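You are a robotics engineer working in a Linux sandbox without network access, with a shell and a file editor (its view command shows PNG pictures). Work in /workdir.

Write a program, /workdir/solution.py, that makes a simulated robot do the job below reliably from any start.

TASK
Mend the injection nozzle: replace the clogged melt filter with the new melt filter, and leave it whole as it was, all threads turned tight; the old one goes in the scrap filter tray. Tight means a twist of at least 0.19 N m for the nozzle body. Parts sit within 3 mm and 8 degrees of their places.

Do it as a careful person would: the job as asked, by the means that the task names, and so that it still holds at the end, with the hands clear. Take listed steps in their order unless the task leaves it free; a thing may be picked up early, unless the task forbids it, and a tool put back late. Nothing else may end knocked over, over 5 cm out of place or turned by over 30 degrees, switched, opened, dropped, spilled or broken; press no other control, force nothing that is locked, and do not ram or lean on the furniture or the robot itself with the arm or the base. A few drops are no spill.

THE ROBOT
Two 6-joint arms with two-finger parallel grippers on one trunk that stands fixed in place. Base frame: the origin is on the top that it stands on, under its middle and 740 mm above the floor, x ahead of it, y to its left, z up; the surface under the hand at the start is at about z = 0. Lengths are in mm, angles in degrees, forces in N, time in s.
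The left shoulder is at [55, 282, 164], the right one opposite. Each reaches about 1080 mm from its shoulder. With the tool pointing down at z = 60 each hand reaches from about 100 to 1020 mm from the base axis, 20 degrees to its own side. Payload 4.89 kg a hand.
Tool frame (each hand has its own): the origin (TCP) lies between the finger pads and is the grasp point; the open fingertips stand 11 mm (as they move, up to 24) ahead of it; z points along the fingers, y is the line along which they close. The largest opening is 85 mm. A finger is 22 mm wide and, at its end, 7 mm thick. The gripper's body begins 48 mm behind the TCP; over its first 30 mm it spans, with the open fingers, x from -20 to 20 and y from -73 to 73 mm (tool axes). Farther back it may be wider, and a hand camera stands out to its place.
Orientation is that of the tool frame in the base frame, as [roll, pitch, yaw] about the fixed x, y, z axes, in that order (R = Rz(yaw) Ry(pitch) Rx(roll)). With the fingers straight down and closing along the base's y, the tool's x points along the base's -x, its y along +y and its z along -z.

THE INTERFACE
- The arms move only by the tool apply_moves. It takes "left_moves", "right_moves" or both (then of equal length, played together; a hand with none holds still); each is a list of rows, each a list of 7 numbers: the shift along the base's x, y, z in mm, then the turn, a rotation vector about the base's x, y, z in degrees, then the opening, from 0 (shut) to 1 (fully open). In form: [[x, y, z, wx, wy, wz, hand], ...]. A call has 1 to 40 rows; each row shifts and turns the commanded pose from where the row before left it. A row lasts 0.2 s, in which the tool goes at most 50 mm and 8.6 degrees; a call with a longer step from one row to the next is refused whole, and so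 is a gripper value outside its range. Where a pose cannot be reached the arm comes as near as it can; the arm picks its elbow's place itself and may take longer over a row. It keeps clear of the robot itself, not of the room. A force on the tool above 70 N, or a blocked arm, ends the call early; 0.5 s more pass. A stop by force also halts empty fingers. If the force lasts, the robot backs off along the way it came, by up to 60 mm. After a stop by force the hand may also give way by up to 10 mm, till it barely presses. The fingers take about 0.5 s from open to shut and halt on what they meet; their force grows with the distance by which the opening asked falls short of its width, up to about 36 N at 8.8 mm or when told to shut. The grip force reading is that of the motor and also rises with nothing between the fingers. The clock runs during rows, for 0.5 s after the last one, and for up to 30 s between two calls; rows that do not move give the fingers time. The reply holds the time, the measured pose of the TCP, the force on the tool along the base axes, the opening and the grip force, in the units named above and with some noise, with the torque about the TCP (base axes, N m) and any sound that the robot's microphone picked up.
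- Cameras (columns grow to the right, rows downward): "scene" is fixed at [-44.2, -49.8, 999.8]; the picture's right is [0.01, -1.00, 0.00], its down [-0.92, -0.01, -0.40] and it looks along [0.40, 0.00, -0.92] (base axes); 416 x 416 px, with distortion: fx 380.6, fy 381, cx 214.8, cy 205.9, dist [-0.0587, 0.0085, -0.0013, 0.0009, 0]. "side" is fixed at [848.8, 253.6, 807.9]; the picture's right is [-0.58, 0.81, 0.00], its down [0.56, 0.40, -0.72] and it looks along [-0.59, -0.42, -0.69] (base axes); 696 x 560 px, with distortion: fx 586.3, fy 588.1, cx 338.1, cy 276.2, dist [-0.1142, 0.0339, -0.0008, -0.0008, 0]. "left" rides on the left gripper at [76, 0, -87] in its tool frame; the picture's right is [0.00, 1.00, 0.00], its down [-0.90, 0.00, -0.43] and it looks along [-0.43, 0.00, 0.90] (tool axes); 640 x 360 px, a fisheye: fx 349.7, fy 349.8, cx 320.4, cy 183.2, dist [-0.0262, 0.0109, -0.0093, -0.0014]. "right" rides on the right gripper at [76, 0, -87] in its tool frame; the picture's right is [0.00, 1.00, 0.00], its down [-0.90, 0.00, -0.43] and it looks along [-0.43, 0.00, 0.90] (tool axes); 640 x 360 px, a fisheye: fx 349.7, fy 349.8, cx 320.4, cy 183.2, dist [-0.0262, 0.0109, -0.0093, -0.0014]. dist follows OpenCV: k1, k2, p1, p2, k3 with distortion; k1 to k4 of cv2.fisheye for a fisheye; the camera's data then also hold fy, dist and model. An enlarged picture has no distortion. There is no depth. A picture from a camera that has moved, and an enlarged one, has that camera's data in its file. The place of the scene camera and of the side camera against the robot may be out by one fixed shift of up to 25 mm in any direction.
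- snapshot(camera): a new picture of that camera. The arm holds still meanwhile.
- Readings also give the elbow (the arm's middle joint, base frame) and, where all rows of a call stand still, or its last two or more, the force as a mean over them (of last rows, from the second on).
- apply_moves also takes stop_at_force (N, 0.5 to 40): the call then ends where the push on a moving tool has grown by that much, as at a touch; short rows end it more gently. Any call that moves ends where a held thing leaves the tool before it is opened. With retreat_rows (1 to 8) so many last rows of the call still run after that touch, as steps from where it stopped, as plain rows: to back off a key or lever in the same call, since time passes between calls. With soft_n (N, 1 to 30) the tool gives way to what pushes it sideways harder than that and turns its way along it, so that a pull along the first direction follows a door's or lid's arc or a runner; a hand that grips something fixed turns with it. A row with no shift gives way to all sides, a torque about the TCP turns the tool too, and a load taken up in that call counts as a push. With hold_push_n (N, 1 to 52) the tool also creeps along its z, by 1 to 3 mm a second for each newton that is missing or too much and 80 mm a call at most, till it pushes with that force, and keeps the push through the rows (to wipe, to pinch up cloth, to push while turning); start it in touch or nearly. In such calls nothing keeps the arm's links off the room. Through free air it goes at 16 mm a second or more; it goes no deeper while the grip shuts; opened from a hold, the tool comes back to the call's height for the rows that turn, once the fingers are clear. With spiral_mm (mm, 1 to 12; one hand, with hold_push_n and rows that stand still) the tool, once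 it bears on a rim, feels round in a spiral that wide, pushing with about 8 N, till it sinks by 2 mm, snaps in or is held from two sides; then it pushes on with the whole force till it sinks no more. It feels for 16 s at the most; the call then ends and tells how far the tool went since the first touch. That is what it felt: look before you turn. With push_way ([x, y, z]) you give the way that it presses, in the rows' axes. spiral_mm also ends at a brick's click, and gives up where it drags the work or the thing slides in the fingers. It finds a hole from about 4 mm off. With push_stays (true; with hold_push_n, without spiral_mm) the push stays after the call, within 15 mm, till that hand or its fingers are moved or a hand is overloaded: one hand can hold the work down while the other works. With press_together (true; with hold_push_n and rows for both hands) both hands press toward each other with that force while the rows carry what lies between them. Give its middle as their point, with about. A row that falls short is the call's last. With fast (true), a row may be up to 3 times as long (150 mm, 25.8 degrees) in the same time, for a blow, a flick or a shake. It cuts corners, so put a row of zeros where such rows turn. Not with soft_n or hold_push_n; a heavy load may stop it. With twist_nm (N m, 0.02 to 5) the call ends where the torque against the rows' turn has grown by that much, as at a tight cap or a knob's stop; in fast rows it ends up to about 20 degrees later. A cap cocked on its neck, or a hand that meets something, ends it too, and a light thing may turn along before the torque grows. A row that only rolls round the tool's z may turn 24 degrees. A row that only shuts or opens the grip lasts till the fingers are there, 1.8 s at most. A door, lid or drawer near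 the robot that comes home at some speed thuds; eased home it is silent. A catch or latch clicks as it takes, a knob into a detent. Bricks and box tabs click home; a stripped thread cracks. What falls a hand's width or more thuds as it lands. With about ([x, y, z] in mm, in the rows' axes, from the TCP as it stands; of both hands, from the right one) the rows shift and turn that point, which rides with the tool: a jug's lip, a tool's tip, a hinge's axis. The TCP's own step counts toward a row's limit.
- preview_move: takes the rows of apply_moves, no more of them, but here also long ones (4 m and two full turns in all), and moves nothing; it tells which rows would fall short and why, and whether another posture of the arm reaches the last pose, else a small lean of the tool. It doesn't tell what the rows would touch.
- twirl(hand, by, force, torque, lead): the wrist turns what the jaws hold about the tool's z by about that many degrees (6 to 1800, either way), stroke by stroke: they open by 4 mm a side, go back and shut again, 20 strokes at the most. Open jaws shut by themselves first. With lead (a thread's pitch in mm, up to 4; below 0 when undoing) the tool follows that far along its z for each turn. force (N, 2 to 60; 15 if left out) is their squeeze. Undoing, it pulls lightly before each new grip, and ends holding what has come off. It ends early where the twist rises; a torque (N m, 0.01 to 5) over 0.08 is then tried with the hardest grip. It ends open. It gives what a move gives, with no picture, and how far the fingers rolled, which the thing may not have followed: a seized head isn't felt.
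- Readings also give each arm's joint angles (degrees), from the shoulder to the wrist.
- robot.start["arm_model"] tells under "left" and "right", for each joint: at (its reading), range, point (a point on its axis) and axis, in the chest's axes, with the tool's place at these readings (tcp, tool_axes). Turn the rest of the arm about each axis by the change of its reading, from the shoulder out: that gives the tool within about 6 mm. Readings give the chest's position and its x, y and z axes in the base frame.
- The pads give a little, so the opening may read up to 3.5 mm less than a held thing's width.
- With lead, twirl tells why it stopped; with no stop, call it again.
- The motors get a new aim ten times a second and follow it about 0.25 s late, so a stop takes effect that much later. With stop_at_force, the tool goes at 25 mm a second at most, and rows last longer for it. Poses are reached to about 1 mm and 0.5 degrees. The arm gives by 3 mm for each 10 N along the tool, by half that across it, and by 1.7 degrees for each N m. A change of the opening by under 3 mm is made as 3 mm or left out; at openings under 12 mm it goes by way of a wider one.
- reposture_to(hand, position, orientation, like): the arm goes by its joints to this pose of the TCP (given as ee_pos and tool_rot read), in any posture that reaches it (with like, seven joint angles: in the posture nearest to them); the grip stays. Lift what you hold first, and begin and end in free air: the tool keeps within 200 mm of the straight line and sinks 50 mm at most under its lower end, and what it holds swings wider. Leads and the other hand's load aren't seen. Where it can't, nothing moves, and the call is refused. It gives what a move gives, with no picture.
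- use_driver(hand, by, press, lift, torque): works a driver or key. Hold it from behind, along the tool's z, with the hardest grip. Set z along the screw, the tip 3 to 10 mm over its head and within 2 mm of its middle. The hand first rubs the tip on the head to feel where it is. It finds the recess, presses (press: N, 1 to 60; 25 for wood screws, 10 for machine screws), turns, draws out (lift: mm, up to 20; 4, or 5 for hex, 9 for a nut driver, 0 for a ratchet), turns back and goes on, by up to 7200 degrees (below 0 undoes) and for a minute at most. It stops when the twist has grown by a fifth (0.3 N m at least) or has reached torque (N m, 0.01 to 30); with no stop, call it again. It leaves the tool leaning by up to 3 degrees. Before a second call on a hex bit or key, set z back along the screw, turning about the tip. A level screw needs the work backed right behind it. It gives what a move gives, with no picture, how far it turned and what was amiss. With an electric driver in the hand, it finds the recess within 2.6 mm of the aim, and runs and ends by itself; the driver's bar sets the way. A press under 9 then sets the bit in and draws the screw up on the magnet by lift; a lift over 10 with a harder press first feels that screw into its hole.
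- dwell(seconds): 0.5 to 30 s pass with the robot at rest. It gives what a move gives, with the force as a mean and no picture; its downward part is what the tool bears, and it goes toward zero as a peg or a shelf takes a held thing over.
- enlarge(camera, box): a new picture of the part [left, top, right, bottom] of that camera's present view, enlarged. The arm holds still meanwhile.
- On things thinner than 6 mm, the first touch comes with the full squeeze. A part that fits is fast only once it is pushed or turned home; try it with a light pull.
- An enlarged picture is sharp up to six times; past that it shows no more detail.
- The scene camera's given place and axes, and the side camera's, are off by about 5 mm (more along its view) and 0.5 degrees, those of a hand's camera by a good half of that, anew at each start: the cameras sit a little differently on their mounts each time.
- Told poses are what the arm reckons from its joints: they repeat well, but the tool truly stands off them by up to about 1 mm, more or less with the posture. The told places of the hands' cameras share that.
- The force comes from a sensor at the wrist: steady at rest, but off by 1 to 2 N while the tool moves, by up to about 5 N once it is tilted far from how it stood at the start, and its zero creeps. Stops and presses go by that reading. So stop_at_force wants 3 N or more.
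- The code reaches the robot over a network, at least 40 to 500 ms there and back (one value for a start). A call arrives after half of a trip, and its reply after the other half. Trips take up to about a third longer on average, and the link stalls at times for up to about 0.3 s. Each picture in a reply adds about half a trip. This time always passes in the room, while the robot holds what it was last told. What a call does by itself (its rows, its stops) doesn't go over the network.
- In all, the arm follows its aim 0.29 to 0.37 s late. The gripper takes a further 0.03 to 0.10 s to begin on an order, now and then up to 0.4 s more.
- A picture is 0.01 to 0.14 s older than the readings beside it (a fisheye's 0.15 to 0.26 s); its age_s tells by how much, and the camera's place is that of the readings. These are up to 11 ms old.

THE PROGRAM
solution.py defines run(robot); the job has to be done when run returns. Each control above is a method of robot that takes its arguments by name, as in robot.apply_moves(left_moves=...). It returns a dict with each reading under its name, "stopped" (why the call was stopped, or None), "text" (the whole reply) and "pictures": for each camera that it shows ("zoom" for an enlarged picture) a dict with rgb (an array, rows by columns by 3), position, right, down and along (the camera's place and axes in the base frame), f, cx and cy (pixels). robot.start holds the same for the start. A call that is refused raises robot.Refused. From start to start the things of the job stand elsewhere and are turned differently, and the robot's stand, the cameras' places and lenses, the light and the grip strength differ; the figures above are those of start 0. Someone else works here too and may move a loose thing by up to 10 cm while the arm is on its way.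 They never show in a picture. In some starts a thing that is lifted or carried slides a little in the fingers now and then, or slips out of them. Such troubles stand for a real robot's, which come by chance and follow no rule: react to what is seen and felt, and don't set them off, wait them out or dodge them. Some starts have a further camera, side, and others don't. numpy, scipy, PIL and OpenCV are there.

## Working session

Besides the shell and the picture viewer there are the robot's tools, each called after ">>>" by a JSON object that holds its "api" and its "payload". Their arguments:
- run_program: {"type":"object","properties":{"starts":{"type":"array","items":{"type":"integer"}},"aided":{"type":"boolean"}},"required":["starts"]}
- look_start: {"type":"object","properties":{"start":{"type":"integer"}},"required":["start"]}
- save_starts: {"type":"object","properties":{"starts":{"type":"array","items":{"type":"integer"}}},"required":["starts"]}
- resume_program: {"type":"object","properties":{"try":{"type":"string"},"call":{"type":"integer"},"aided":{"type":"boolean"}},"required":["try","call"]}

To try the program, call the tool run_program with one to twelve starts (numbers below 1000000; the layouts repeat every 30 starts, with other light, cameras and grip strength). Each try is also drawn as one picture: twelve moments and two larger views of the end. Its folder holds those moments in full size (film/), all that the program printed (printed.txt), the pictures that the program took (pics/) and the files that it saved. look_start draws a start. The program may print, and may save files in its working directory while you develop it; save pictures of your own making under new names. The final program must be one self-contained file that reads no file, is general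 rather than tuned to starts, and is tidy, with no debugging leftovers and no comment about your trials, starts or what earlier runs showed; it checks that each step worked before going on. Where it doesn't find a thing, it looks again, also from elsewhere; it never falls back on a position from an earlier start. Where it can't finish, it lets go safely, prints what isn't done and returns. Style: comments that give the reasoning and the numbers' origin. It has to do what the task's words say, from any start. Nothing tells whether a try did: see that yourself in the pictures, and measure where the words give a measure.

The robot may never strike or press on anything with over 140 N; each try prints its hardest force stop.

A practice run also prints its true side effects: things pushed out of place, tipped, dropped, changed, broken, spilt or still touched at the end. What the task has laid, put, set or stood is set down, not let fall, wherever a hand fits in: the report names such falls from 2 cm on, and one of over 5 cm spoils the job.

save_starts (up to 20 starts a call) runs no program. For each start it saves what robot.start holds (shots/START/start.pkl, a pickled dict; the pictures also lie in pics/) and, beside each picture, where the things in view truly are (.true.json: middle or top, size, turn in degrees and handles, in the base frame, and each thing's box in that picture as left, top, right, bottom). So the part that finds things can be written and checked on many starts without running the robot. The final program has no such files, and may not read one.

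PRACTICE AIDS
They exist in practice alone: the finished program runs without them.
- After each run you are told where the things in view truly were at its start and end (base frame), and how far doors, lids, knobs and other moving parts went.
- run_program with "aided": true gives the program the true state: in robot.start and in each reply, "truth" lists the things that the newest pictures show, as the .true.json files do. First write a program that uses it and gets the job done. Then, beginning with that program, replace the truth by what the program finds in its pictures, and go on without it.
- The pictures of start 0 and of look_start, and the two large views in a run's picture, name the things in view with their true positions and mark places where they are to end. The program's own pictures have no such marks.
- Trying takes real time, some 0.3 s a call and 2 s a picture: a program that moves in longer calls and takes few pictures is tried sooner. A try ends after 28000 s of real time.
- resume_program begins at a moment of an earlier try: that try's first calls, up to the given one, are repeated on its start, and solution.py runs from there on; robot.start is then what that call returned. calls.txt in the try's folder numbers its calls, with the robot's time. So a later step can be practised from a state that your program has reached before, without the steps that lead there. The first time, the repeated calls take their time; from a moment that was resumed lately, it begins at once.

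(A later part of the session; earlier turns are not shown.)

```bash
cd /workdir && cat src/c_round.py src/d_arm.py
```

```text
# Round parts are known by their outlines, since polished metal takes on the colours around it.

class Outline:
    """The edges that a turned part shows.

    rings: (radius, height over the foot, facing), facing +1 or -1 for a rim that is seen whole from the
    top or from the foot, and 0 for one of which only the near half shows. walls: pairs of (radius, height).
    """

    def __init__(self, rings, walls=(), count=20):
        angles = (np.arange(count) + 0.5) * 2 * np.pi / count
        rows = [(r, h, a, facing, 0, 0) for r, h, facing in rings for a in angles]
        rows += [(r, h, side, 0, 1, (b[0] - a[0]) / (b[1] - a[1])) for a, b in walls for side in (-1, 1)
                 for r, h in np.linspace(a, b, max(3, (b[1] - a[1]) // 4))]
        self.radius, self.height, self.angle, self.facing, wall, self.flare = np.array(rows, np.float32).T
        self.wall = wall > 0

    def score(self, view, feet, axes, blur):
        """Mean agreement (-1 to 1) of the picture's edges with the part, for each foot and axis; blur in mm."""
        feet, axes = (np.array(a, np.float32) for a in np.broadcast_arrays(feet, axes))
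        blur *= view.scale(feet.mean(0) + axes.mean(0) * self.height.max())
        return np.concatenate([self.agreement(view, feet[i:i + 1000], axes[i:i + 1000], blur)
                               for i in range(0, len(feet), 1000)])

    def agreement(self, view, feet, axes, blur):
        sight = view.origin.astype(np.float32) - feet
        above = (sight * axes).sum(1, keepdims=True)
        near = sight - above * axes
        away = np.linalg.norm(near, axis=1, keepdims=True) + 1e-6
        near /= away
        side = np.cross(axes, near)
        grazing = (self.radius + self.flare * (above - self.height)) / away  # cosine of a wall's outline
        angle = np.where(self.wall, self.angle * np.arccos(np.clip(grazing, -1, 1)), self.angle)
        cos, sin = np.cos(angle)[..., None], np.sin(angle)[..., None]
        axes, near, side = axes[:, None], near[:, None], side[:, None]
        outward = cos * near + sin * side
        points = feet[:, None] + self.height[:, None] * axes + self.radius[:, None] * outward
        tangents = np.where(self.wall[:, None], axes + self.flare[:, None] * outward, cos * side - sin * near)
        agreement, clear = view.along_edges(points, tangents, blur)
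        seen = np.where(self.wall, np.abs(grazing) < 0.7,
                        (cos[..., 0] * away > self.radius) | (self.facing * (above - self.height) > 0))
        # What is out of sight is left out, but can make up only a third of the whole.
        clear *= seen
        return (agreement * clear).sum(1) / np.maximum(clear.sum(1), 0.67 * seen.sum(1) + 1)

    def find(self, view, foot, reach):
        """Foot of the standing part within reach of a guess, at the same height, and its score."""
        def score(feet, blur=0.3):
            return self.score(view, feet, UP, blur)

        feet = foot + grid(span(reach, 1), span(reach, 1), [0])
        return max((climb(score, guess, (0.5, 0.5, 0), 3) for guess in peaks(feet, score(feet, 0.6), 4, 2.5)),
                   key=lambda found: found[1])


class Part:
    """One of the loose parts, in mm. It is gripped across its width, with the TCP at height grip over its foot,
    or round its waist when it lies. On the fixture its foot drops to height rest, and ends at height seat.

    A pose of a part is (x, y, z of its middle, compass direction and elevation of its axis).
    """

    def __init__(self, name, outlines, material, width, radius, height, grip, waist, rest, seat, reversible=False):
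        self.name, (self.upright, self.side_on), self.material = name, outlines, material
        self.width, self.radius, self.height = width, radius, height
        self.grip, self.waist, self.rest, self.seat, self.reversible = grip, waist, rest, seat, reversible
        self.foot = None  # None while it is held or lost
        self.lost_at = None
        self.axis = UP
        self.yaw = 0.0

    def stand(self, xy, z):
        self.foot, self.axis = np.array([xy[0], xy[1], z], float), UP

    @property
    def top(self):
        return self.foot + self.height * self.axis

    @property
    def lying(self):
        return self.axis[2] < 0.95

    @property
    def middle(self):
        return self.foot + self.height / 2 * self.axis

    def solid(self):
        toward, lean = bearing(self.axis)
        return Solid(self.middle, (0, 0, self.height / 2), self.radius, turn("z", toward) @ turn("y", lean))

    def feet_and_axes(self, poses):
        toward, up = np.radians(poses[..., 3]), np.radians(poses[..., 4])
        axes = np.stack([np.cos(up) * np.cos(toward), np.cos(up) * np.sin(toward), np.sin(up)], -1)
        return poses[..., :3] - axes * self.height / 2, axes

    def shows(self, view, material, poses):
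        """How much of the part's length has a material's colour, for each pose."""
        feet, axes = self.feet_and_axes(poses)
        spine = feet[:, None] + axes[:, None] * np.linspace(0.1, 0.9, 7)[:, None] * self.height
        return shown([view], material, spine).mean(1)

    def scores(self, views, poses, blur):
        """Fit of poses, all standing or all lying, to each view."""
        standing = poses[0, 4] == 90
        outline = self.upright if standing else self.side_on
        scores = np.array([outline.score(view, *self.feet_and_axes(poses), blur) for view in views])
        # Any straight edge looks like a side of a lying part, but its back has a colour of its own.
        # The sides of standing metal only mirror the table.
        if self.material == "burnt" or not standing:
            scores *= ramp(np.array([self.shows(view, self.material, poses) for view in views]), 0.1, 0.8)
        return scores

    def fit(self, views, middle, propped):
        """The pose within about 15 mm of a guess that explains close-ups from two sides best, and its score.

        A part stands or lies flat on the table, unless it may be propped up on something.
        """
        compass = np.arange(0, 360, 15)
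        kinds = [([(0, 90)], self.height / 2, (0, 0), 0), (grid(compass, [0]), self.width / 2, (2, 0.4), 0)]
        if propped:  # more freedom always fits a little better, hence the handicap
            kinds.append((grid(compass, [15, 35, 55]), None, (2, 2), 0.06))
        found = []
        for slants, height, slack, handicap in kinds:
            spots = (middle + grid(span(15, 5), span(15, 5), span(10, 5)) if propped
                     else at_height(middle + grid(span(18, 2), span(18, 2), [0]), height))
            poses = np.array([(*spot, *slant) for spot in spots for slant in slants])
            scores = self.scores(views, poses, 2).mean(0)
            for half in (poses[:, 3] < 180, poses[:, 3] >= 180):  # end for end, the body looks much alike
                for pose in peaks(poses[half], scores[half], 3, 4) if half.any() else []:
                    for step, blur in ((2.5, 1.6), (1.5, 1.0), (0.8, 0.5), (0.8, 0.5), (0.4, 0.3))[not propped:]:
                        pose, _ = climb(lambda poses: self.scores(views, poses, blur).mean(0), pose,
                                        np.array([1, 1, 1 if propped else 0.5, *slack]) * step, 1)
                    found.append((pose, self.scores(views, pose[None], 0.3).min() - handicap))
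        return max(found, key=lambda pair: pair[1])


TIP = Outline([(1.05, 90, 1), (3.4, 90, 1), (7.5, 84, 1)])
BODY = (Outline([(1.05, 90, 1), (3.4, 90, 1), (7.5, 84, 1), (17.5, 66, 0)], [((17.5, 26), (17.5, 62))]),
        Outline([(7.5, 84, 0), (17.5, 66, 0), (21.5, 0, -1)], [((17.5, 26), (17.5, 64)), ((17, 67), (4, 89))]))
BAND = [Outline([(21.4, 32, 1), (18.6, 32, 1), (21.5, 0.5, -1)], [((21.5, 3), (21.5, 29))])] * 2
FILTER = (Outline([(8, 46, 1), (9, 45, 1), (9, 1, -1)], [((9, 5), (9, 42))]),  # lying, it shows its ribs too
          Outline([(9, 45, 0), (9, 1, 0)], [((r, 7), (r, 39)) for r in (4, 8.5)], count=32))
SCREWS = grid([-52, 52], [-32, 32], [12.8])  # middles of the black heads in the plate's corners


def screw_centre(view, guess):
    """Pixel of a corner screw, the patch that is not teal, or None where it is hidden."""
    u, v = np.meshgrid(span(8.5, 0.2), span(8.5, 0.2))
    radius = np.hypot(u, v)
    centre = np.array(guess, float)
    for _ in range(4):
        uv = view.pixels(centre + np.dstack([u, v, 0 * u]))
        redness = cv2.GaussianBlur(view.read(view.colour("redness"), uv), (0, 0), 1.5)
        paint, head = np.median(redness[(radius > 6.5) & (radius < 8.5)]), np.median(redness[radius < 3.5])
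        if head - paint < 0.15 or view.read(view.clear, uv).min() < 1:
            return None
        patch = ramp((redness - paint) / (head - paint), 0.35, 0.65) * (radius < 7.5)
        centre[:2] += (patch * u).sum() / patch.sum(), (patch * v).sum() / patch.sum()
    if not 60 < patch.sum() * 0.04 < 105 or patch[radius > 6.5].mean() > 0.06:  # a 10 mm head covers 79 mm2
        return None
    return view.pixels(centre)


def fit_camera(views, plate, tip_height):
    """Camera correction and plate pose that explain the screws, and the tip, in close-ups from several poses."""
    sightings = []
    for view in views:
        rough, _ = find_pattern([view], SCREWED, plate, 14, plate[2] + span(6, 2), 2)
        sightings += [(view, screw, screw_centre(view, guess)) for screw, guess in zip(SCREWS, placed(SCREWS, rough))]
        if tip_height:
            foot, score = TIP.find(view, np.array([*rough[:2], tip_height - 90]), 8)
            sightings.append((view, tip_height * UP, view.pixels(foot + 90 * UP) if score > 0.3 else None))
    sightings = [s for s in sightings if s[2] is not None]

    def misfit(x):
        for view in views:
            view.retrim(x[:6])
        points = placed([point for _, point, _ in sightings], x[6:])
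        return np.array([(view.pixels(p) - uv) / view.scale(p) for (view, _, uv), p in zip(sightings, points)])

    if len(sightings) < 10:
        raise Failed("the fixture's screws cannot be made out")
    # Sightings are good to about 0.2 mm; a hand camera sits some 4 mm and 0.3 degrees off its told place.
    prior = np.array([4, 4, 6, 0.35, 0.35, 0.35])

    def errors(x):
        return np.concatenate([misfit(x).ravel() / 0.2, x[:6] / prior])

    def slopes(x):  # over wide steps, since the projection is in single precision
        return np.column_stack([(errors(x + step) - errors(x - step)) / 0.1 for step in 0.05 * np.eye(9)])

    x = least_squares(errors, np.concatenate([np.zeros(6), plate]), slopes, loss="soft_l1").x
    return x[:6], x[6:], float(np.median(np.linalg.norm(misfit(x), axis=1)))


def terminal_yaw(views, foot):
    """Direction of the white terminal on a band that stands at foot, and how clearly it shows."""
    poses = grid([foot[0]], [foot[1]], np.arange(0, 360, 1.0))
    pattern = [("white", 1.0, grid([23, 25.5], [-4, -2, 0, 2, 4], [foot[2] + 23])),  # its top is 12 mm wide
               ("white", -1.0, grid([23, 25.5], [-10, -8, 8, 10], [foot[2] + 23]))]
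    scores = pattern_score(views, pattern, poses)
    scores = np.convolve(np.tile(scores, 3), np.hanning(13) / 6, "same")[360:720]
    return float(np.argmax(scores)), float(scores.max())


def hexagon_yaw(view, foot):
    """Direction (0 to 60) of a corner of the upright body's hexagon, and how clearly it shows."""
    yaws = np.arange(0, 60, 0.5)
    faces = turn("z", yaws[:, None] + 30 + 60 * np.arange(6))
    spots = grid([20.5], [-9, -6, -3, 0, 3, 6, 9], [0.5, 21.5])  # a face is 23.7 mm wide and 22 mm high
    points = foot + spots @ faces.swapaxes(-1, -2)
    tangents = np.broadcast_to(faces[..., None, :, 1], points.shape)
    agreement, clear = view.along_edges(points.reshape(len(yaws), -1, 3), tangents.reshape(len(yaws), -1, 3),
                                        0.5 * view.scale(foot))
    # Faces that are turned to the camera show both edges, those at the sides only the upper one.
    facing = ((view.origin - points) * faces[..., None, :, 0]).sum(-1) / np.linalg.norm((view.origin - foot)[:2])
    seen = clear * ramp(facing + 0.8 * (spots[:, 2] > 1), 0.1, 0.4).reshape(len(yaws), -1)
    scores = (agreement * seen).sum(1) / (seen.sum(1) + 1)
    scores = np.convolve(np.tile(scores, 3), np.hanning(13) / 6, "same")[len(yaws):-len(yaws)]
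    return float(yaws[np.argmax(scores)]), float(scores.max())


# A pose of a hand is (x, y, z, yaw, tilt). At yaw 0 the fingers point down and close along y, with the
# camera toward -x. The tilt is about the closing line, so the pads stay upright on a standing part.

TILTS = (0, 10, -10, 20, -20, 30, -30, 40, -40, 50, -50)


def tool_axes(poses):
    poses = np.asarray(poses, float)
    return turn("z", poses[..., 3]) @ turn("y", poses[..., 4]) @ np.diag([-1.0, 1.0, -1.0])


def at_height(poses, z):
    poses = np.array(poses, float)
    poses[..., 2] = z
    return poses


def backed(poses, distance):
    """Poses drawn back along the fingers."""
    poses = np.array(poses, float)
    poses[..., :3] -= np.asarray(distance)[..., None] * tool_axes(poses)[..., 2]
    return poses


def sampled(corners, step):
    """Poses along straight lines, at most step mm and 7.5 degrees apart (a row may turn 8.6).

    Each corner comes twice, which gives the lagging arm time not to cut it.
    """
    path = [np.array(corners[:1], float)]
    for a, b in zip(corners, corners[1:]):
        rows = math.ceil(max(np.linalg.norm((b - a)[:3]) / step, np.linalg.norm((b - a)[3:]) / 7.5))
        if rows:
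            path.append(np.linspace(a, b, rows + 1)[len(path) == 1:])
    return np.vstack(path)


def placed(points, place):
    """Points of a thing in the base frame, for its place (x, y, yaw)."""
    return np.asarray(points, float) @ turn("z", place[2]).T + (place[0], place[1], 0)


def fingertips(opening):
    """How far the fingertips stand ahead of the TCP: they swing on an arc, from 24 mm shut to 11 mm open."""
    return 24 - 13 * (opening / 85) ** 2.5


def gripper_balls(opening):
    """Balls (x, y, z, radius) in the tool frame that enclose the fingers (the first 12), hand and camera."""
    tip = fingertips(opening)
    finger = [(x, opening / 2 + 3.5, tip - back, 5) for x in (-6, 6) for back in (5, 15, 27)]
    links = [(0, opening / 2 + 10, tip - 44, 15), (0, 44 + 0.11 * opening, -56, 20), (0, 22, -74, 25)]
    rest = [(0, 0, -112, 44), (0, 0, -150, 42), (0, 0, -195, 42), (83, 0, -98, 24), (55, 0, -122, 15),
            (-42, 0, -105, 26)]
    return np.array([(x, side * y, z, r) for x, y, z, r in finger + links for side in (1, -1)] + rest, float)


def ball_gap(centres, radii, other_centres, other_radii):
    """Least gap between two sets of balls, for each pose."""
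    centres, radii, other_centres, other_radii = map(np.float32, (centres, radii, other_centres, other_radii))
    squares = ((centres ** 2).sum(-1)[..., None] + (other_centres ** 2).sum(-1)[..., None, :]
               - 2 * centres @ other_centres.swapaxes(-1, -2))
    return (np.sqrt(np.maximum(squares, 0)) - radii[:, None] - other_radii).min((-1, -2))


class Solid:
    """A box whose upright edges are rounded by a radius; with no length and width it is a cylinder."""

    def __init__(self, centre, half, radius=0.0, axes=np.eye(3)):
        self.centre, self.half, self.radius, self.axes = np.array(centre, float), np.array(half, float), radius, axes

    def distance(self, points):
        q = np.abs((points - self.centre) @ self.axes) - self.half
        level = np.linalg.norm(np.maximum(q[..., :2], 0), axis=-1) + np.minimum(q[..., :2].max(-1), 0) - self.radius
        return np.hypot(np.maximum(level, 0), np.maximum(q[..., 2], 0)) + np.minimum(np.maximum(level, q[..., 2]), 0)

    def balls(self, step):
        """Centres of balls that fill the solid."""
        reach = self.half + (self.radius, self.radius, 0)
        points = self.centre + grid(*[np.linspace(-r, r, int(2 * r / step) + 2) for r in reach]) @ self.axes.T
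        return points[self.distance(points) < 1]


def post(xy, radius, height):
    return Solid((xy[0], xy[1], height / 2), (0, 0, height / 2), radius)


def block(place, half_u, half_v, height):
    return Solid((place[0], place[1], height / 2), (half_u, half_v, height / 2), axes=turn("z", place[2]))


class Grip:
    """How a part sits in the hand that has shut on it at a pose."""

    def __init__(self, part, pose, width):
        if part.reversible and part.axis @ tool_axes(pose)[:, 2] > 0:
            part.foot, part.axis = part.top, -part.axis
        axis = turn("z", -pose[3]) @ part.axis
        lean = math.degrees(math.atan2(axis[0], axis[2]))
        self.part, self.width = part, width
        self.tilt = pose[4] - lean  # of the hand, when the part is upright
        self.offset = turn("y", -lean) @ turn("z", -pose[3]) @ (pose[:3] - part.foot) * (1, 0, 1)  # foot to TCP
        self.yaw = part.yaw - pose[3]
        rim = np.array([turn("z", a) @ (part.radius - 4, 0, h) for a in range(0, 360, 45) for h in (4, 16, 28)])
        self.balls = np.column_stack([(rim - self.offset) @ tool_axes([0, 0, 0, 0, self.tilt]), np.full(len(rim), 4)])

    def pose(self, xy, z, yaw):
        """The pose of the hand, at a yaw, that has the part upright with its foot at (xy, z)."""
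        return np.array([*(turn("z", yaw) @ self.offset + (xy[0], xy[1], z)), yaw, self.tilt])

    def foot(self, pose):
        return pose[:3] - turn("z", pose[3]) @ turn("y", pose[4] - self.tilt) @ self.offset


class Hand:
    """One arm with its gripper and camera. Link lengths are those of robot.start["arm_model"]."""

    def __init__(self, robot, side):
        self.robot, self.side = robot, side
        self.sign = 1 if side == "right" else -1
        self.shoulder = np.array([60.0, -420.0 * self.sign, 164.0])
        self.update(robot.start)
        self.opening = min(self.width, 85.0)
        self.lens = robot.start["pictures"][side]
        self.lens_frame = self.axes, self.pose[:3]
        self.trim, self.table = np.zeros(6), list(TABLE_COLOUR)
        self.grip = None

    def update(self, reply):
        position = np.array(reply[self.side + "_ee_pos"], float)
        self.axes = Rotation.from_euler("xyz", reply[self.side + "_tool_rot"], degrees=True).as_matrix()
        yaw = math.degrees(math.atan2(-self.axes[0, 1], self.axes[1, 1]))
        along = turn("z", -yaw) @ self.axes[:, 2]
        self.pose = self.unwound([*position, yaw, math.degrees(math.atan2(-along[0], -along[2]))])
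        self.torque = np.array(reply[self.side + "_wrist_torque"], float)
        self.width = reply[self.side + "_width"]

    def heading(self, points):
        """Direction of the arm's plane for a wrist over these points: the wrist sits 134 mm inward of it."""
        d = np.asarray(points, float)[..., :2] - self.shoulder[:2]
        aside = np.arcsin(np.minimum(134 / np.linalg.norm(d, axis=-1), 1))
        return np.degrees(np.arctan2(d[..., 1], d[..., 0]) - self.sign * aside)

    def unwound(self, poses):
        """The same poses with the yaw that the last joint, good for less than a full turn, would take."""
        poses = np.array(poses, float)
        heading = self.heading(poses[..., :3] - 242 * tool_axes(poses)[..., 2])
        poses[..., 3] = heading + wrap(poses[..., 3] - heading)
        return poses

    def body(self, poses, tool):
        """Balls (centres, radii) round the arm and its tool at each pose, and the slack to its own limits."""
        axes = tool_axes(poses)
        wrist = poses[:, :3] - 242 * axes[..., 2]
        heading = self.heading(wrist)
        ahead, left = (turn("z", heading)[..., i] for i in (0, 1))
        inward = self.sign * left
        link = np.cross(axes[..., 2], left)
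        link /= np.linalg.norm(link, axis=1, keepdims=True)
        knuckle = wrist - 100 * link
        fore_end = knuckle - 127 * inward
        out, up = ((fore_end - self.shoulder) * ahead).sum(1), fore_end[:, 2] - self.shoulder[2]
        reach = np.hypot(out, up)
        rise = np.arctan2(up, out) + np.arccos(np.clip((425 ** 2 + reach ** 2 - 392 ** 2) / (850 * reach), -1, 1))
        elbow = self.shoulder + 425 * (np.cos(rise)[:, None] * ahead + np.sin(rise)[:, None] * UP)
        roll = np.degrees(np.arctan2(-(axes[..., 1] * link).sum(1), -(axes[..., 0] * link).sum(1)))
        roll = poses[:, 3] - heading + wrap(roll - poses[:, 3] + heading)
        root = self.shoulder + 138 * inward
        top = np.broadcast_to(self.shoulder, root.shape)
        housing = (fore_end - elbow) / 6  # at both its joints the forearm is much thicker than between them
        chains = [(top - 130 * UP, top, 3, 70), (top, root, 3, 62), (root, elbow + 138 * inward, 8, 54),
                  (elbow + 138 * inward, elbow, 3, 72), (elbow + 7 * inward, fore_end, 16, 41),
                  (elbow, elbow + housing, 3, 68), (fore_end - housing, fore_end, 3, 63),
                  (fore_end, knuckle, 5, 44), (knuckle, wrist, 4, 44)]
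        centres = np.concatenate([np.linspace(a, b, n, axis=1) for a, b, n, _ in chains]
                                 + [poses[:, None, :3] + tool[:, :3] @ axes.transpose(0, 2, 1)], 1)
        radii = np.concatenate([np.full(n, radius) for *_, n, radius in chains] + [tool[:, 3]])
        # The controller keeps the tool up to 29 mm farther than these balls from the arm's own column,
        # shoulder and upper arm, which are the first 14.
        own = ball_gap(centres[:, -len(tool):], tool[:, 3], centres[:, :14], radii[:14]) - 24
        # The links reach 817 mm, and fold until the wrist is 155 mm from the shoulder. The last joint
        # turns 175 degrees either way, and the wrist cannot come over the shoulder.
        return centres, radii, np.min([815 - reach, reach - 155, 172 - np.abs(roll), own,
                                       np.linalg.norm((wrist - self.shoulder)[:, :2], axis=1) - 160], 0)

    def tool(self, wider=0):
        """Balls round the gripper, as it is now or opened wider, and round its load."""
        balls = gripper_balls(max(self.opening, self.width) + wider)
        return np.vstack([balls, self.grip.balls]) if self.grip else balls

    def yaws(self, point, swing=0):
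        """Yaws to try at a point; those that take about a given swing of the wrist come first."""
        yaws = np.arange(-165, 166, 15.0)
        now = self.pose[3] - self.heading(self.pose)
        return self.heading(point) + yaws[np.argsort(np.abs(np.abs(yaws - now) - swing) + 0.2 * np.abs(yaws))]

    def facing(self, point, tilts=TILTS, swing=0):
        """Poses that have the TCP at a point, the plainest first."""
        return np.array([(*point, yaw, tilt) for tilt in tilts for yaw in self.yaws(point, swing)])

    def rests(self):
        """Poses in which this arm waits high up, ahead of its shoulder or swung to either side."""
        return [np.array([*(self.shoulder + turn("z", h) @ (470, 134 * self.sign, 0))[:2], 440, h, 0])
                for h in self.sign * np.array([0, -45, -90, 25])]

    def rows(self, steps):
        return [[*map(float, step), self.opening / 85] for step in steps]

    def steps(self, path):
        """Shifts and turns that lead through poses from where the hand is measured to be."""
        places = np.vstack([self.pose[:3], path[:, :3]])
        axes = np.concatenate([self.axes[None], tool_axes(path)])
        turns = Rotation.from_matrix(axes[1:] @ axes[:-1].transpose(0, 2, 1)).as_rotvec(degrees=True)
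        return np.hstack([np.diff(places, axis=0), turns])

    def send(self, steps, still=0, **options):
        """Play steps, then so many rows at rest; returns why they were stopped, or None."""
        rows = self.rows(list(steps) + [np.zeros(6)] * still)
        for start in range(0, len(rows), 40):
            reply = self.robot.apply_moves(**{self.side + "_moves": rows[start:start + 40]}, **options)
            self.update(reply)
            if reply["stopped"]:
                return reply["stopped"]
        return None

    def follow(self, corners, step, still=2, **options):
        path = sampled([self.pose, *corners], step)[1:]
        return self.send(self.steps(path), still, **options) if len(path) else None

    def can_follow(self, corners):
        """Whether the controller, which has its own margins, would take this way."""
        path = sampled([self.pose, *corners], 40)
        path = path[::-math.ceil(len(path) / 40)][::-1]
        reply = self.robot.preview_move(**{self.side + "_moves": self.rows(self.steps(path))})
        return "fall short" not in reply["text"]

    def settle(self, goal):
        """Take out what is left of an error; the joints do not follow steps under about 0.4 mm."""
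        for _ in range(2):
            if (np.abs(self.pose - goal) > (0.5, 0.5, 1, 1, 0.5)).any():
                self.follow([goal], 10)

    def roll(self, degrees, lead, step, still=0, **options):
        """Turn about the upright, anticlockwise from above if positive, rising by lead mm a turn."""
        rows = max(1, math.ceil(abs(degrees) / step))
        return self.send([np.array([0, 0, lead / 360, 0, 0, 1]) * degrees / rows] * rows, still, **options)

    def jaws(self, *openings):
        """Go through these openings in mm; a row that only changes the grip lasts till the fingers are there."""
        self.opening = openings[-1]
        rows = [[0.0] * 6 + [min(opening / 85, 1.0)] for opening in openings]
        self.update(self.robot.apply_moves(**{self.side + "_moves": rows + rows[-1:]}))

    def masked(self, picture):
        """A view from this hand's camera, with the fingers and their load marked as hiding what is behind."""
        view = View(picture, self.trim, self.table)
        balls = np.vstack([gripper_balls(self.width)[:18]] + ([self.grip.balls] if self.grip else []))
        view.hide(self.pose[:3] + balls[:, :3] @ self.axes.T, 1.25 * balls[:, 3])
        return view

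    def glance(self):
        return self.masked(self.robot.snapshot(camera=self.side)["pictures"][self.side])

    def close_up(self, points, margin):
        """An enlarged picture of some points with a margin in mm round them."""
        axes, position = self.lens_frame
        moved = self.axes @ axes.T
        camera = {**self.lens, **{k: moved @ self.lens[k] for k in ("right", "down", "along")},
                  "position": self.pose[:3] + moved @ (self.lens["position"] - position)}
        view = View(camera, self.trim)
        uv = view.pixels(points)
        height, width = view.rgb.shape[:2]
        half = np.clip(np.ptp(uv, axis=0).max() / 2 + margin * view.scale(np.mean(points, 0)), 40, height / 2)
        u, v = np.clip((uv.min(0) + uv.max(0)) / 2, half, (width - half, height - half))
        box = [int(u - half), int(v - half), int(u + half), int(v + half)]
        return self.masked(self.robot.enlarge(camera=self.side, box=box)["pictures"]["zoom"])
```

```bash
cd /workdir && cat src/e_cell.py src/f_look.py
```

```text
COMFORT = 12.0  # mm of clearance beyond which one way is as good as another
STUB_TOP = 58.0  # the threaded stub on the fixture, which the filter stands in
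TRAY_FLOOR = 4.0
CARRY = 15.0  # a part crosses the table this low, so that it comes to little harm if it slips

Way = collections.namedtuple("Way", "lack room corners wait")


class NoRoom(Failed):
    """No pose or way was found in which the arm clears everything."""


class Cell:
    """What stands where, and how the arms get about among it."""

    def __init__(self, robot):
        self.robot = robot
        self.hands = [Hand(robot, "left"), Hand(robot, "right")]  # the one that works at the fixture comes first
        # The palm is 48 mm behind the TCP and must clear the tip; the fingertips reach 24 mm ahead
        # and must clear the hexagon, the stub and the table. That fixes the grip heights.
        self.band = Part("heater band", BAND, "foreign", width=43, radius=27, height=32, grip=26, waist=22,
                         rest=62, seat=62, reversible=True)
        self.body = Part("nozzle body", BODY, "foreign", width=35, radius=24, height=90, grip=63, waist=47,
                         rest=46, seat=40)
        self.old, self.new = (Part(name, FILTER, material, width=18, radius=9, height=46, grip=43, waist=25,
                                   rest=42, seat=42, reversible=True)
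                              for name, material in (("clogged filter", "burnt"), ("new filter", "foreign")))
        self.parts = [self.band, self.body, self.old, self.new]
        self.plate = self.tray = self.leaflet = self.block = None  # each as (x, y, yaw)
        self.floor = 0.0  # the tool stays above this, which is raised while things are unaccounted for
        self.margin = 0.0  # added to the arms' distance from each other and from their limits
        self.blocked = []  # grasps on the way to which a hand met something
        self.spurned = []  # spots of the table that turned out to be no good for a part
        self.caution = {}

    def other(self, hand):
        return self.hands[hand is self.hands[0]]

    def mounted(self, part):
        return part.foot is not None and part.foot[2] > 35 and np.linalg.norm(part.foot[:2] - self.plate[:2]) < 5

    def in_tray(self, part):
        offset = (part.middle - (*self.tray[:2], 0)) @ turn("z", self.tray[2])
        return (np.abs(offset) < (60, 40, 32)).all()

    def stack_top(self):
        """Height of the highest thing on the fixture's axis."""
        return max([STUB_TOP] + [part.top[2] for part in self.parts if self.mounted(part)])

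    def fittings(self):
        """The solids on or in which a part can come to rest: the fixture's plate and clamps, and the tray."""
        solids = [] if self.plate is None else [block(self.plate, 62, 42, 14), block(self.plate, 44, 22, 34)]
        return solids + [block((*placed([u, v, 0], self.tray)[:2], self.tray[2]), du, dv, 25)
                         for u, v, du, dv in ((62, 0, 3, 45), (-62, 0, 3, 45), (0, 42, 65, 3), (0, -42, 65, 3))
                         if self.tray is not None]

    def obstacles(self, ignore=()):
        """The other known solids; ignore may hold parts, and "stub"."""
        solids = [post((0, 0), 55, 100), post((-35, 0), 45, 900)]  # the camera mast between the arms
        if self.plate is not None:
            solids += [post(self.plate, 28, 40)] + ([] if "stub" in ignore else [post(self.plate, 14, STUB_TOP)])
        if self.block is not None:
            solids += [block(self.block, 46, 21, 18)]
        if self.leaflet is not None:  # the sheet, grown by the 7 mm that its corners may be off, and its prop
            axes, middle = turn("z", self.leaflet[2]), placed(on_board([(210, 152)])[0], self.leaflet)
            solids += [Solid(middle, (217, 9, 159), axes=axes @ turn("x", -30)),
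                       Solid(placed([0, 45, 75], self.leaflet), (115, 55, 75), axes=axes)]
        return solids + [part.solid() for part in self.parts if part.foot is not None and part not in ignore]

    def distance(self, points, ignore=()):
        """From each point to the nearest known solid."""
        return np.min([solid.distance(points) for solid in self.fittings() + self.obstacles(ignore)], 0)

    def room(self, hand, poses, tool, ignore=(), waits=None, passing=False):
        """Least clearance of an arm with its tool at each pose (rows), for each pose of the other arm (columns)."""
        centres, radii, slack = hand.body(poses, tool)
        lowest = (centres[:, -len(tool):, 2] - tool[:, 3]).min(1) - self.floor
        gaps = self.distance(centres, ignore)
        if not passing:
            # The table's height is known far better than anything on it, so at work 3 mm over it is room enough.
            # And a hand on the fixture's axis is meant to be round what stands there.
            lowest += COMFORT - 3
            on_axis = np.linalg.norm(poses[:, :2] - self.plate[:2], axis=1) < 8
            gaps[on_axis] = self.distance(centres[on_axis], [*ignore, "stub", *filter(self.mounted, self.parts)])
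        alone = np.min([slack - self.margin, lowest, (gaps - radii).min(1)], 0)
        return np.minimum(np.minimum(alone[:, None], self.apart(hand, centres, radii, waits)), COMFORT)

    def apart(self, hand, centres, radii, waits=None):
        """Clearance between the arms; the controller wants about 35 mm more than these balls show."""
        other = self.other(hand)
        others, other_radii, _ = other.body(np.array(waits or [other.pose] + other.rests()), gripper_balls(85))
        return np.column_stack([ball_gap(centres, radii, balls, other_radii) for balls in others]) - 35 - self.margin

    def choose(self, hand, options, tool, ignore=()):
        """Of options, each a row of poses, the first with room to spare or else the roomiest."""
        options = hand.unwound(options) if len(options) else np.zeros((0, 1, 5))
        best, most = None, -1.0
        for some in np.array_split(options, options[..., 0].size // 500 + 1):
            if len(some) and most < COMFORT - 1:
                room = self.room(hand, some.reshape(-1, 5), tool, ignore)
                room = room.reshape(*some.shape[:2], -1).min(1).max(1)
                if room.max() > most + 1:
                    best, most = some[np.argmax(room > room.max() - 0.5)], room.max()
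        if best is None:
            raise NoRoom("there is no room for the %s arm" % hand.side)
        return best

    @staticmethod
    def routes(hand, goal):
        """Plain ways to a pose, the shortest (with a load, the lowest) first."""
        def cost(route):
            weights = 1 + (route[1:, 2] + route[:-1, 2]) / 40 if hand.grip else 1
            return (np.linalg.norm(np.diff(route, axis=0)[:, :3], axis=1) * weights).sum()

        start, plain = hand.pose, []
        for rise, fall in itertools.product((0, 80, 120, 170, 220, 300, 360), repeat=2):
            a, b = at_height(start, max(rise, start[2])), at_height(goal, max(fall, goal[2]))
            middle = (a + b) / 2
            out = np.array([a, middle, b])[:, :2] - hand.shoulder[:2]
            radii = np.linalg.norm(out, axis=1)
            middle[:2] += out[1] * ((radii[0] + radii[2]) / (2 * radii[1]) - 1)
            plain += [(start, a, b, goal), (start, a, middle, b, goal)]  # up, across or round the shoulder, and down
        for share in np.linspace(0.1, 0.9, 9) if hand.grip else []:  # level, with one step up or down
            step = start + share * (goal - start)
            plain.append((start, at_height(step, start[2]), at_height(step, goal[2]), goal))
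        return sorted({np.round(route, 1).tobytes(): np.array(route) for route in plain}.values(), key=cost)

    def find_way(self, hand, goal, then, waits):
        """The corners of a clear way to a pose, and which of waits the other arm has to be at meanwhile."""
        tool = hand.tool()
        later = self.apart(hand, *hand.body(np.array([goal, *then]), tool)[:2], waits).min(0)
        start, end = self.room(hand, np.array([hand.pose, goal]), tool, waits=waits, passing=True).max(1)
        if min(end, later.max()) < -1:
            raise NoRoom("there is no room for the %s arm" % hand.side)
        need = max(min(start, end) - 1, 7)
        later += max(need + 1 - later.max(), 0)

        def judge(route):
            path = sampled(route, 12)
            # A cramped start or end is forgiven, as long as the room grows by a millimetre with each step from it.
            steps = np.arange(len(path))[:, None]
            credit = np.maximum(need + 1 - np.minimum(start + steps, end + steps[::-1]), 0)
            room = np.vstack([self.room(hand, path, tool, waits=waits, passing=True) + credit, later])
            lack = np.maximum(need - room, 0)
            lack = lack.max(0) + 0.1 * lack.sum(0)
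            wait = np.argmax(lack < lack.min() + 0.5)
            return Way(lack[wait], room[:, wait].min(), route, wait)

        best, plain, chance = None, self.routes(hand, goal), np.random.default_rng(0)
        for tries in range(len(plain) + 400):
            if tries < len(plain):
                route = plain[tries]
            else:  # give the best so far one more corner, and shift some of its corners at random
                at = chance.integers(1, len(best.corners))
                route = (np.insert(best.corners, at, best.corners[at - 1:at + 1].mean(0), 0) if len(best.corners) < 9
                         else best.corners.copy())
                first, last = np.sort(chance.integers(1, len(route) - 1, 2))
                route[first:last + 1] += chance.normal(0, (60, 60, 60, 40, 15)) * chance.random(5) ** 2
            way = judge(route)
            best = way if best is None or way.lack < 0.98 * best.lack - 0.2 else best
            if best.lack < 0.5 or tries > len(plain) + 120 and best.room > 7:
                break
        log("travel", hand.side, goal, "room", best.room, "need", need, "tries", tries, "wait", best.wait, "start", start)
        if best.room < 4:  # what the arm's own errors take
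            raise NoRoom("there is no clear way for the %s arm" % hand.side)
        return best.corners[1:], best.wait

    def travel(self, hand, goal, then=(), make_way=True):
        """Go to a pose by a clear way. The other arm makes way for that, and for the poses that then follow."""
        other = self.other(hand)
        waits = [other.pose] + (other.rests() if make_way else [])
        way, wait = self.find_way(hand, goal, then, waits)
        if wait:
            try:
                self.travel(other, waits[wait], make_way=False)
            except NoRoom:  # this arm is in the way of that, so it steps aside first
                self.travel(hand, hand.rests()[0], make_way=False)
                self.travel(other, waits[wait], make_way=False)
                return self.travel(hand, goal, then, make_way=False)
        if not hand.can_follow([*way, *then[:1]]):
            raise NoRoom("the %s arm cannot go the way that was planned" % hand.side)
        stopped = hand.follow(way, 20 if hand.grip else 40, **self.caution)
        self.check_load(hand)
        if stopped:  # something is not where it was thought to be, so from now on the arms feel their way
            self.caution = {"stop_at_force": 12}
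        if stopped or np.abs(hand.pose - goal).max() > 6:
            raise Failed("the %s arm did not get where it was sent (%s)" % (hand.side, stopped or "it fell short"))

    def draw_back(self, hand, z):
        """Take an empty hand up toward height z: straight up or, near the end of its reach, along its fingers."""
        rise = z - hand.pose[2]
        if rise > 5:
            options = [[pose] for way in rise * np.array([1, 0.7, 0.4])
                       for pose in (hand.pose + (0, 0, way, 0, 0), backed(hand.pose, way))]
            hand.follow(self.choose(hand, options, hand.tool(), self.parts), 15)

    @staticmethod
    def check_load(hand):
        if hand.grip and abs(hand.width - hand.grip.width) > 3:
            raise Failed("the %s left the fingers" % hand.grip.part.name)


class Looking(Cell):
    """Finding the things and measuring where they are.

    A thing that shows whole and sharp scores near 1, and clutter near 0. Shading and hidden edges take
    off about half, so a colour pattern has to score 0.45 or more, and a metal outline about 0.3.
    """

    def survey(self):
        """Find everything. The hands stay high until the tall things are known."""
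        self.floor = 280.0  # the leaflet stands 265 mm high
        self.find_fixture(self.first_sight())
        found, score = find_pattern(self.overview, BLOCK, self.plate, 340, np.arange(0, 180, 20), 10)
        self.block = found if score > 0.6 else None
        self.find_tray(self.overview, self.plate, 450)
        self.search(self.new, placed([0, 0, 0], self.plate), 340, self.overview)

    def first_sight(self):
        """Place the fixture roughly and choose the working hand; returns the view that showed it."""
        for view in self.table_views():
            self.plate, score = find_pattern([view], PLATE, (550, 0), 540, np.arange(0, 180, 20))
            if score > 0.45:
                tray, score = find_pattern([view], TRAY, self.plate, 450, np.arange(0, 180, 30), 20)
                middle = (self.plate + tray if score > 0.45 else 2 * self.plate)[:2] / 2
                # The hand nearer to fixture and tray works; the left one, if there is little between them.
                self.hands.sort(key=lambda hand: np.linalg.norm(middle + (0, 80) - hand.shoulder[:2]))
                return view
        raise Failed("the fixture is not in sight")

    def find_fixture(self, first):
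        """Look at the fixture from two heights, which gives its place, the hand camera's error and an overview."""
        hand, rough = self.hands[0], self.plate[:2]
        self.overview, close = [], []
        for _ in self.circle(300):
            self.overview.append(hand.glance())
            if not close:
                self.plate, score = find_pattern(self.overview, PLATE, rough, 70, np.arange(0, 180, 10), 8)
                if score < 0.45:
                    raise Failed("the fixture is not where it seemed to be")
            close.append(self.fixture_view())
        first.origin[:2] += self.plate[:2] - rough  # a fixed camera may be out by 25 mm
        self.find_leaflet(first)
        for part in (self.band, self.body, self.old):
            part.stand(self.plate, part.seat)
        self.floor = 100.0  # only low things are left to find

        close += [self.fixture_view() for _ in self.circle(195)]
        hand.trim, self.plate, misfit = fit_camera(close, self.plate, self.body.top[2])
        log("calibrated", hand.side, hand.trim, self.plate, misfit)
        if misfit > 0.8:
            raise Failed("the views of the fixture do not agree")
        for part in (self.band, self.body, self.old):
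            part.stand(self.plate, part.seat)
        for view in self.overview:
            view.retrim(hand.trim)
        self.band.yaw, score = terminal_yaw(close, self.band.foot)
        log("terminal", self.band.yaw, score)
        if score < 0.25:
            self.find_terminal()

    def table_views(self):
        """Views of the whole table: those of the start, then fresh ones from the raised hands and past them."""
        pictures = self.robot.start["pictures"]
        yield from (View(pictures[name]) for name in ("scene", "side") if name in pictures)
        for hand in self.hands:
            ahead, _, aside, _ = hand.rests()
            for pose in (ahead, ahead + (0, 0, 0, 160, 0), aside):
                self.travel(hand, pose)
                yield hand.glance()
        yield View(self.robot.snapshot(camera="scene")["pictures"]["scene"])

    def circle(self, z):
        """Take the working hand to three poses over the fixture, a third of a turn apart."""
        hand = self.hands[0]
        back = hand.shoulder[:2] - self.plate[:2]
        spots = [(*(self.plate[:2] + back / np.linalg.norm(back) * d), z) for d in (0, 25, 50, 80)]
        sense = 1 if hand.pose[3] < hand.heading(hand.pose) else -1
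        options = [[(*spot, hand.heading(spot) + sense * yaw, 0) for yaw in (-120, 0, 120)] for spot in spots]
        for pose in self.choose(hand, options, hand.tool()):
            self.travel(hand, pose)
            yield pose

    def fixture_view(self):
        return self.hands[0].close_up(placed(np.vstack([SCREWS, 130 * UP]), self.plate), 18)

    def look_at(self, point, distances, swing=0):
        """Bring a hand to face a point from one of these distances, and return that hand."""
        for hand in self.hands:
            options = np.concatenate([backed(hand.facing(point, [tilt], swing), distance)
                                      for tilt in TILTS for distance in distances])
            try:
                self.travel(hand, self.choose(hand, options[:, None], hand.tool())[0])
                return hand
            except NoRoom:
                continue
        raise NoRoom("neither hand can look at (%.0f, %.0f)" % (point[0], point[1]))

    def lookouts(self, centre):
        """Fresh pictures from over a place, twice, and then from a ring round it."""
        for aside in [(0, 0, 0)] * 2 + [turn("z", a) @ (200, 0, 0) for a in range(0, 360, 60)]:
            try:
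                yield [self.look_at(np.add((centre[0], centre[1], 0), aside), (220, 300), swing=150).glance()]
            except NoRoom:
                continue

    def find_leaflet(self, fixed):
        """The leaflet is only an obstacle: if it shows from nowhere, there is none in the way."""
        views = list(self.overview)
        for more in itertools.chain([[]], self.lookouts(self.plate)):
            views += more
            leaflet, score = max((find_pattern(some, LEAFLET, self.plate, 420, np.arange(0, 360, 10), 20)
                                  for some in (views + [fixed], views)),  # an arm may hide it from the fixed camera
                                 key=lambda found: found[1])
            log("leaflet", leaflet, score)
            if score > 0.55:
                self.leaflet = leaflet
                return

    def find_tray(self, views, centre, reach):
        for views in itertools.chain([views], self.lookouts(centre)):
            tray, score = find_pattern(views, TRAY, centre, reach, np.arange(0, 180, 30), 20)
            log("tray", tray, score)
            if score > 0.45:
                self.tray = tray
                return
        raise Failed("the scrap tray is not in sight")

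    def find_terminal(self):
        """Go round the band until its terminal shows."""
        band = self.band
        for _ in range(4):
            hand = self.look_at(band.top, (110, 170, 240), swing=110)
            band.yaw, score = terminal_yaw([hand.close_up([band.foot, band.top], 35)], band.foot)
            log("terminal", band.yaw, score)
            if score > 0.3:
                return
        raise Failed("the band's terminal is not in sight")

    def candidates(self, part, views, centre, reach):
        """Likely middles of a part, standing or lying, in wide views; the best first."""
        offsets = span(reach, 3)
        spots = np.stack(np.meshgrid(centre[0] + offsets, centre[1] + offsets, part.width / 2), -1)[:, :, 0]
        busy, coloured = np.zeros((2, *spots.shape[:2]), bool)
        for view in views:
            for solid in self.obstacles():
                view.hide(solid.balls(10), 7)
            # The table is plain, so only spots with edges near them need be tried.
            edges = cv2.blur(np.linalg.norm(view.edges(1), axis=2) * view.clear, (25, 25))
            busy |= view.read(edges, view.pixels(spots)) > 1.3 * np.median(edges[view.clear > 0])
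            coloured |= shown([view], part.material, spots) > 0.5
        busy &= np.linalg.norm(spots[..., :2] - self.plate[:2], axis=2) < 450  # beyond that stand other people's bins
        found = [np.zeros((0, 6))]
        for where, height, slants in ((busy, part.height / 2, [(0, 90)]),
                                      (busy & coloured, part.width / 2, grid(np.arange(0, 360, 15), [0]))):
            middles = at_height(spots[where], height)
            for _ in range(3):  # what would be inside a thing may be on top of it
                middles[self.distance(middles - (0, 0, height - 3)) < 0, 2] += 6
            poses = np.array([(*middle, *slant) for middle in middles[self.distance(middles) > 0.3 * part.width]
                              for slant in slants])
            if len(poses):
                scores = part.scores(views, poses, 1.2)
                doubt = 0.004 * (poses[:, 2] - height)  # the fixture's screws pass for a filter on top of it
                found.append(np.column_stack([poses, (scores.mean(0) + scores.max(0)) / 2 - doubt]))
        found = np.vstack(found)
        found = found[found[:, 5] > 0.1]
        return peaks(found, found[:, 5], 3, 30) if len(found) else []

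    def likely_places(self, part, centre, reach, views):
        """Where to look closely for a part: back on the fixture if it was lost there, then what wide views suggest."""
        if centre[2] > 35 and np.linalg.norm(centre[:2] - self.plate[:2]) < 25:
            yield placed([0, 0, part.rest + part.height / 2], self.plate)
        for views in itertools.chain([views] if views else [], self.lookouts(centre)):
            for pose in self.candidates(part, views, centre, reach):
                log("candidate", pose)
                yield pose[:3]
            reach += 30

    def search(self, part, centre, reach, views=None):
        """Find a part that may be anywhere within reach of a place, and see how it rests."""
        self.floor, part.foot, part.lost_at, tried = 0.0, None, centre, []
        for hand in self.hands:
            self.draw_back(hand, 170)
        self.floor = 100.0  # over any part that stands on the table
        for place in self.likely_places(part, centre, reach, views):
            tried.append(place)
            if sum(np.linalg.norm(place - other) < 10 for other in tried) <= 2 and self.inspect(part, place):
                self.floor = 0.0
                return self.find_terminal() if part is self.band and not part.lying else None
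        raise Failed("the %s is not in sight" % part.name)

    def inspect(self, part, middle):
        """Look at a place from two sides, and note the part's pose if it is there."""
        try:
            views = [self.look_at(middle, (140, 190, 260), swing).close_up([middle], part.height / 2 + 30)
                     for swing in (0, 150)]
        except NoRoom:
            return False
        pose, score = part.fit(views, middle, propped=self.distance(middle) < part.height / 2 + 10)
        log("found", part.name, pose, score)
        burnt = np.mean([part.shows(view, "burnt", pose[None]) for view in views])
        log("burnt", burnt)
        if score < 0.27 or part is self.new and burnt > 0.45:  # the two filters differ in nothing else
            return False
        pose[4] *= abs(pose[4]) > 7  # that little is noise
        part.foot, part.axis = part.feet_and_axes(pose)
        # Heights are seen to about 3 mm only, so a part that is near a known one is taken to be at it.
        over = part.middle[2] - part.width / 2 if part.lying else part.foot[2]
        if self.mounted(part) and not part.lying and over < part.rest + 6:
            part.stand(self.plate, part.rest)
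        elif over < 7:
            part.foot[2] += TRAY_FLOOR * self.in_tray(part) - over
        return True

    def measure(self, hand, part):
        """Look closely where a part should stand; if it is there, correct its place and yaw."""
        mounted = self.mounted(part)
        reach = 5 if mounted else 10
        view = hand.close_up([part.foot, part.top], part.radius + reach + 4)
        foot, score = part.upright.find(view, part.foot, reach)
        log("measured", part.name, foot, score, "off", foot - part.foot, "sight", (foot - view.origin)[:2] / (view.origin - part.top)[2])
        if score < 0.3:
            return False
        if not mounted:
            part.foot = foot
        if part is self.band:
            yaw, score = terminal_yaw([view], foot)
            log("terminal", yaw, score, "was", part.yaw)
            part.yaw = yaw if score > 0.3 else part.yaw
        if part is self.body:
            yaw, score = hexagon_yaw(view, foot)
            log("hexagon", yaw, score, "was", part.yaw % 60)
            part.yaw += wrap(yaw - part.yaw, 60) if score > 0.3 else 0
        return True
```

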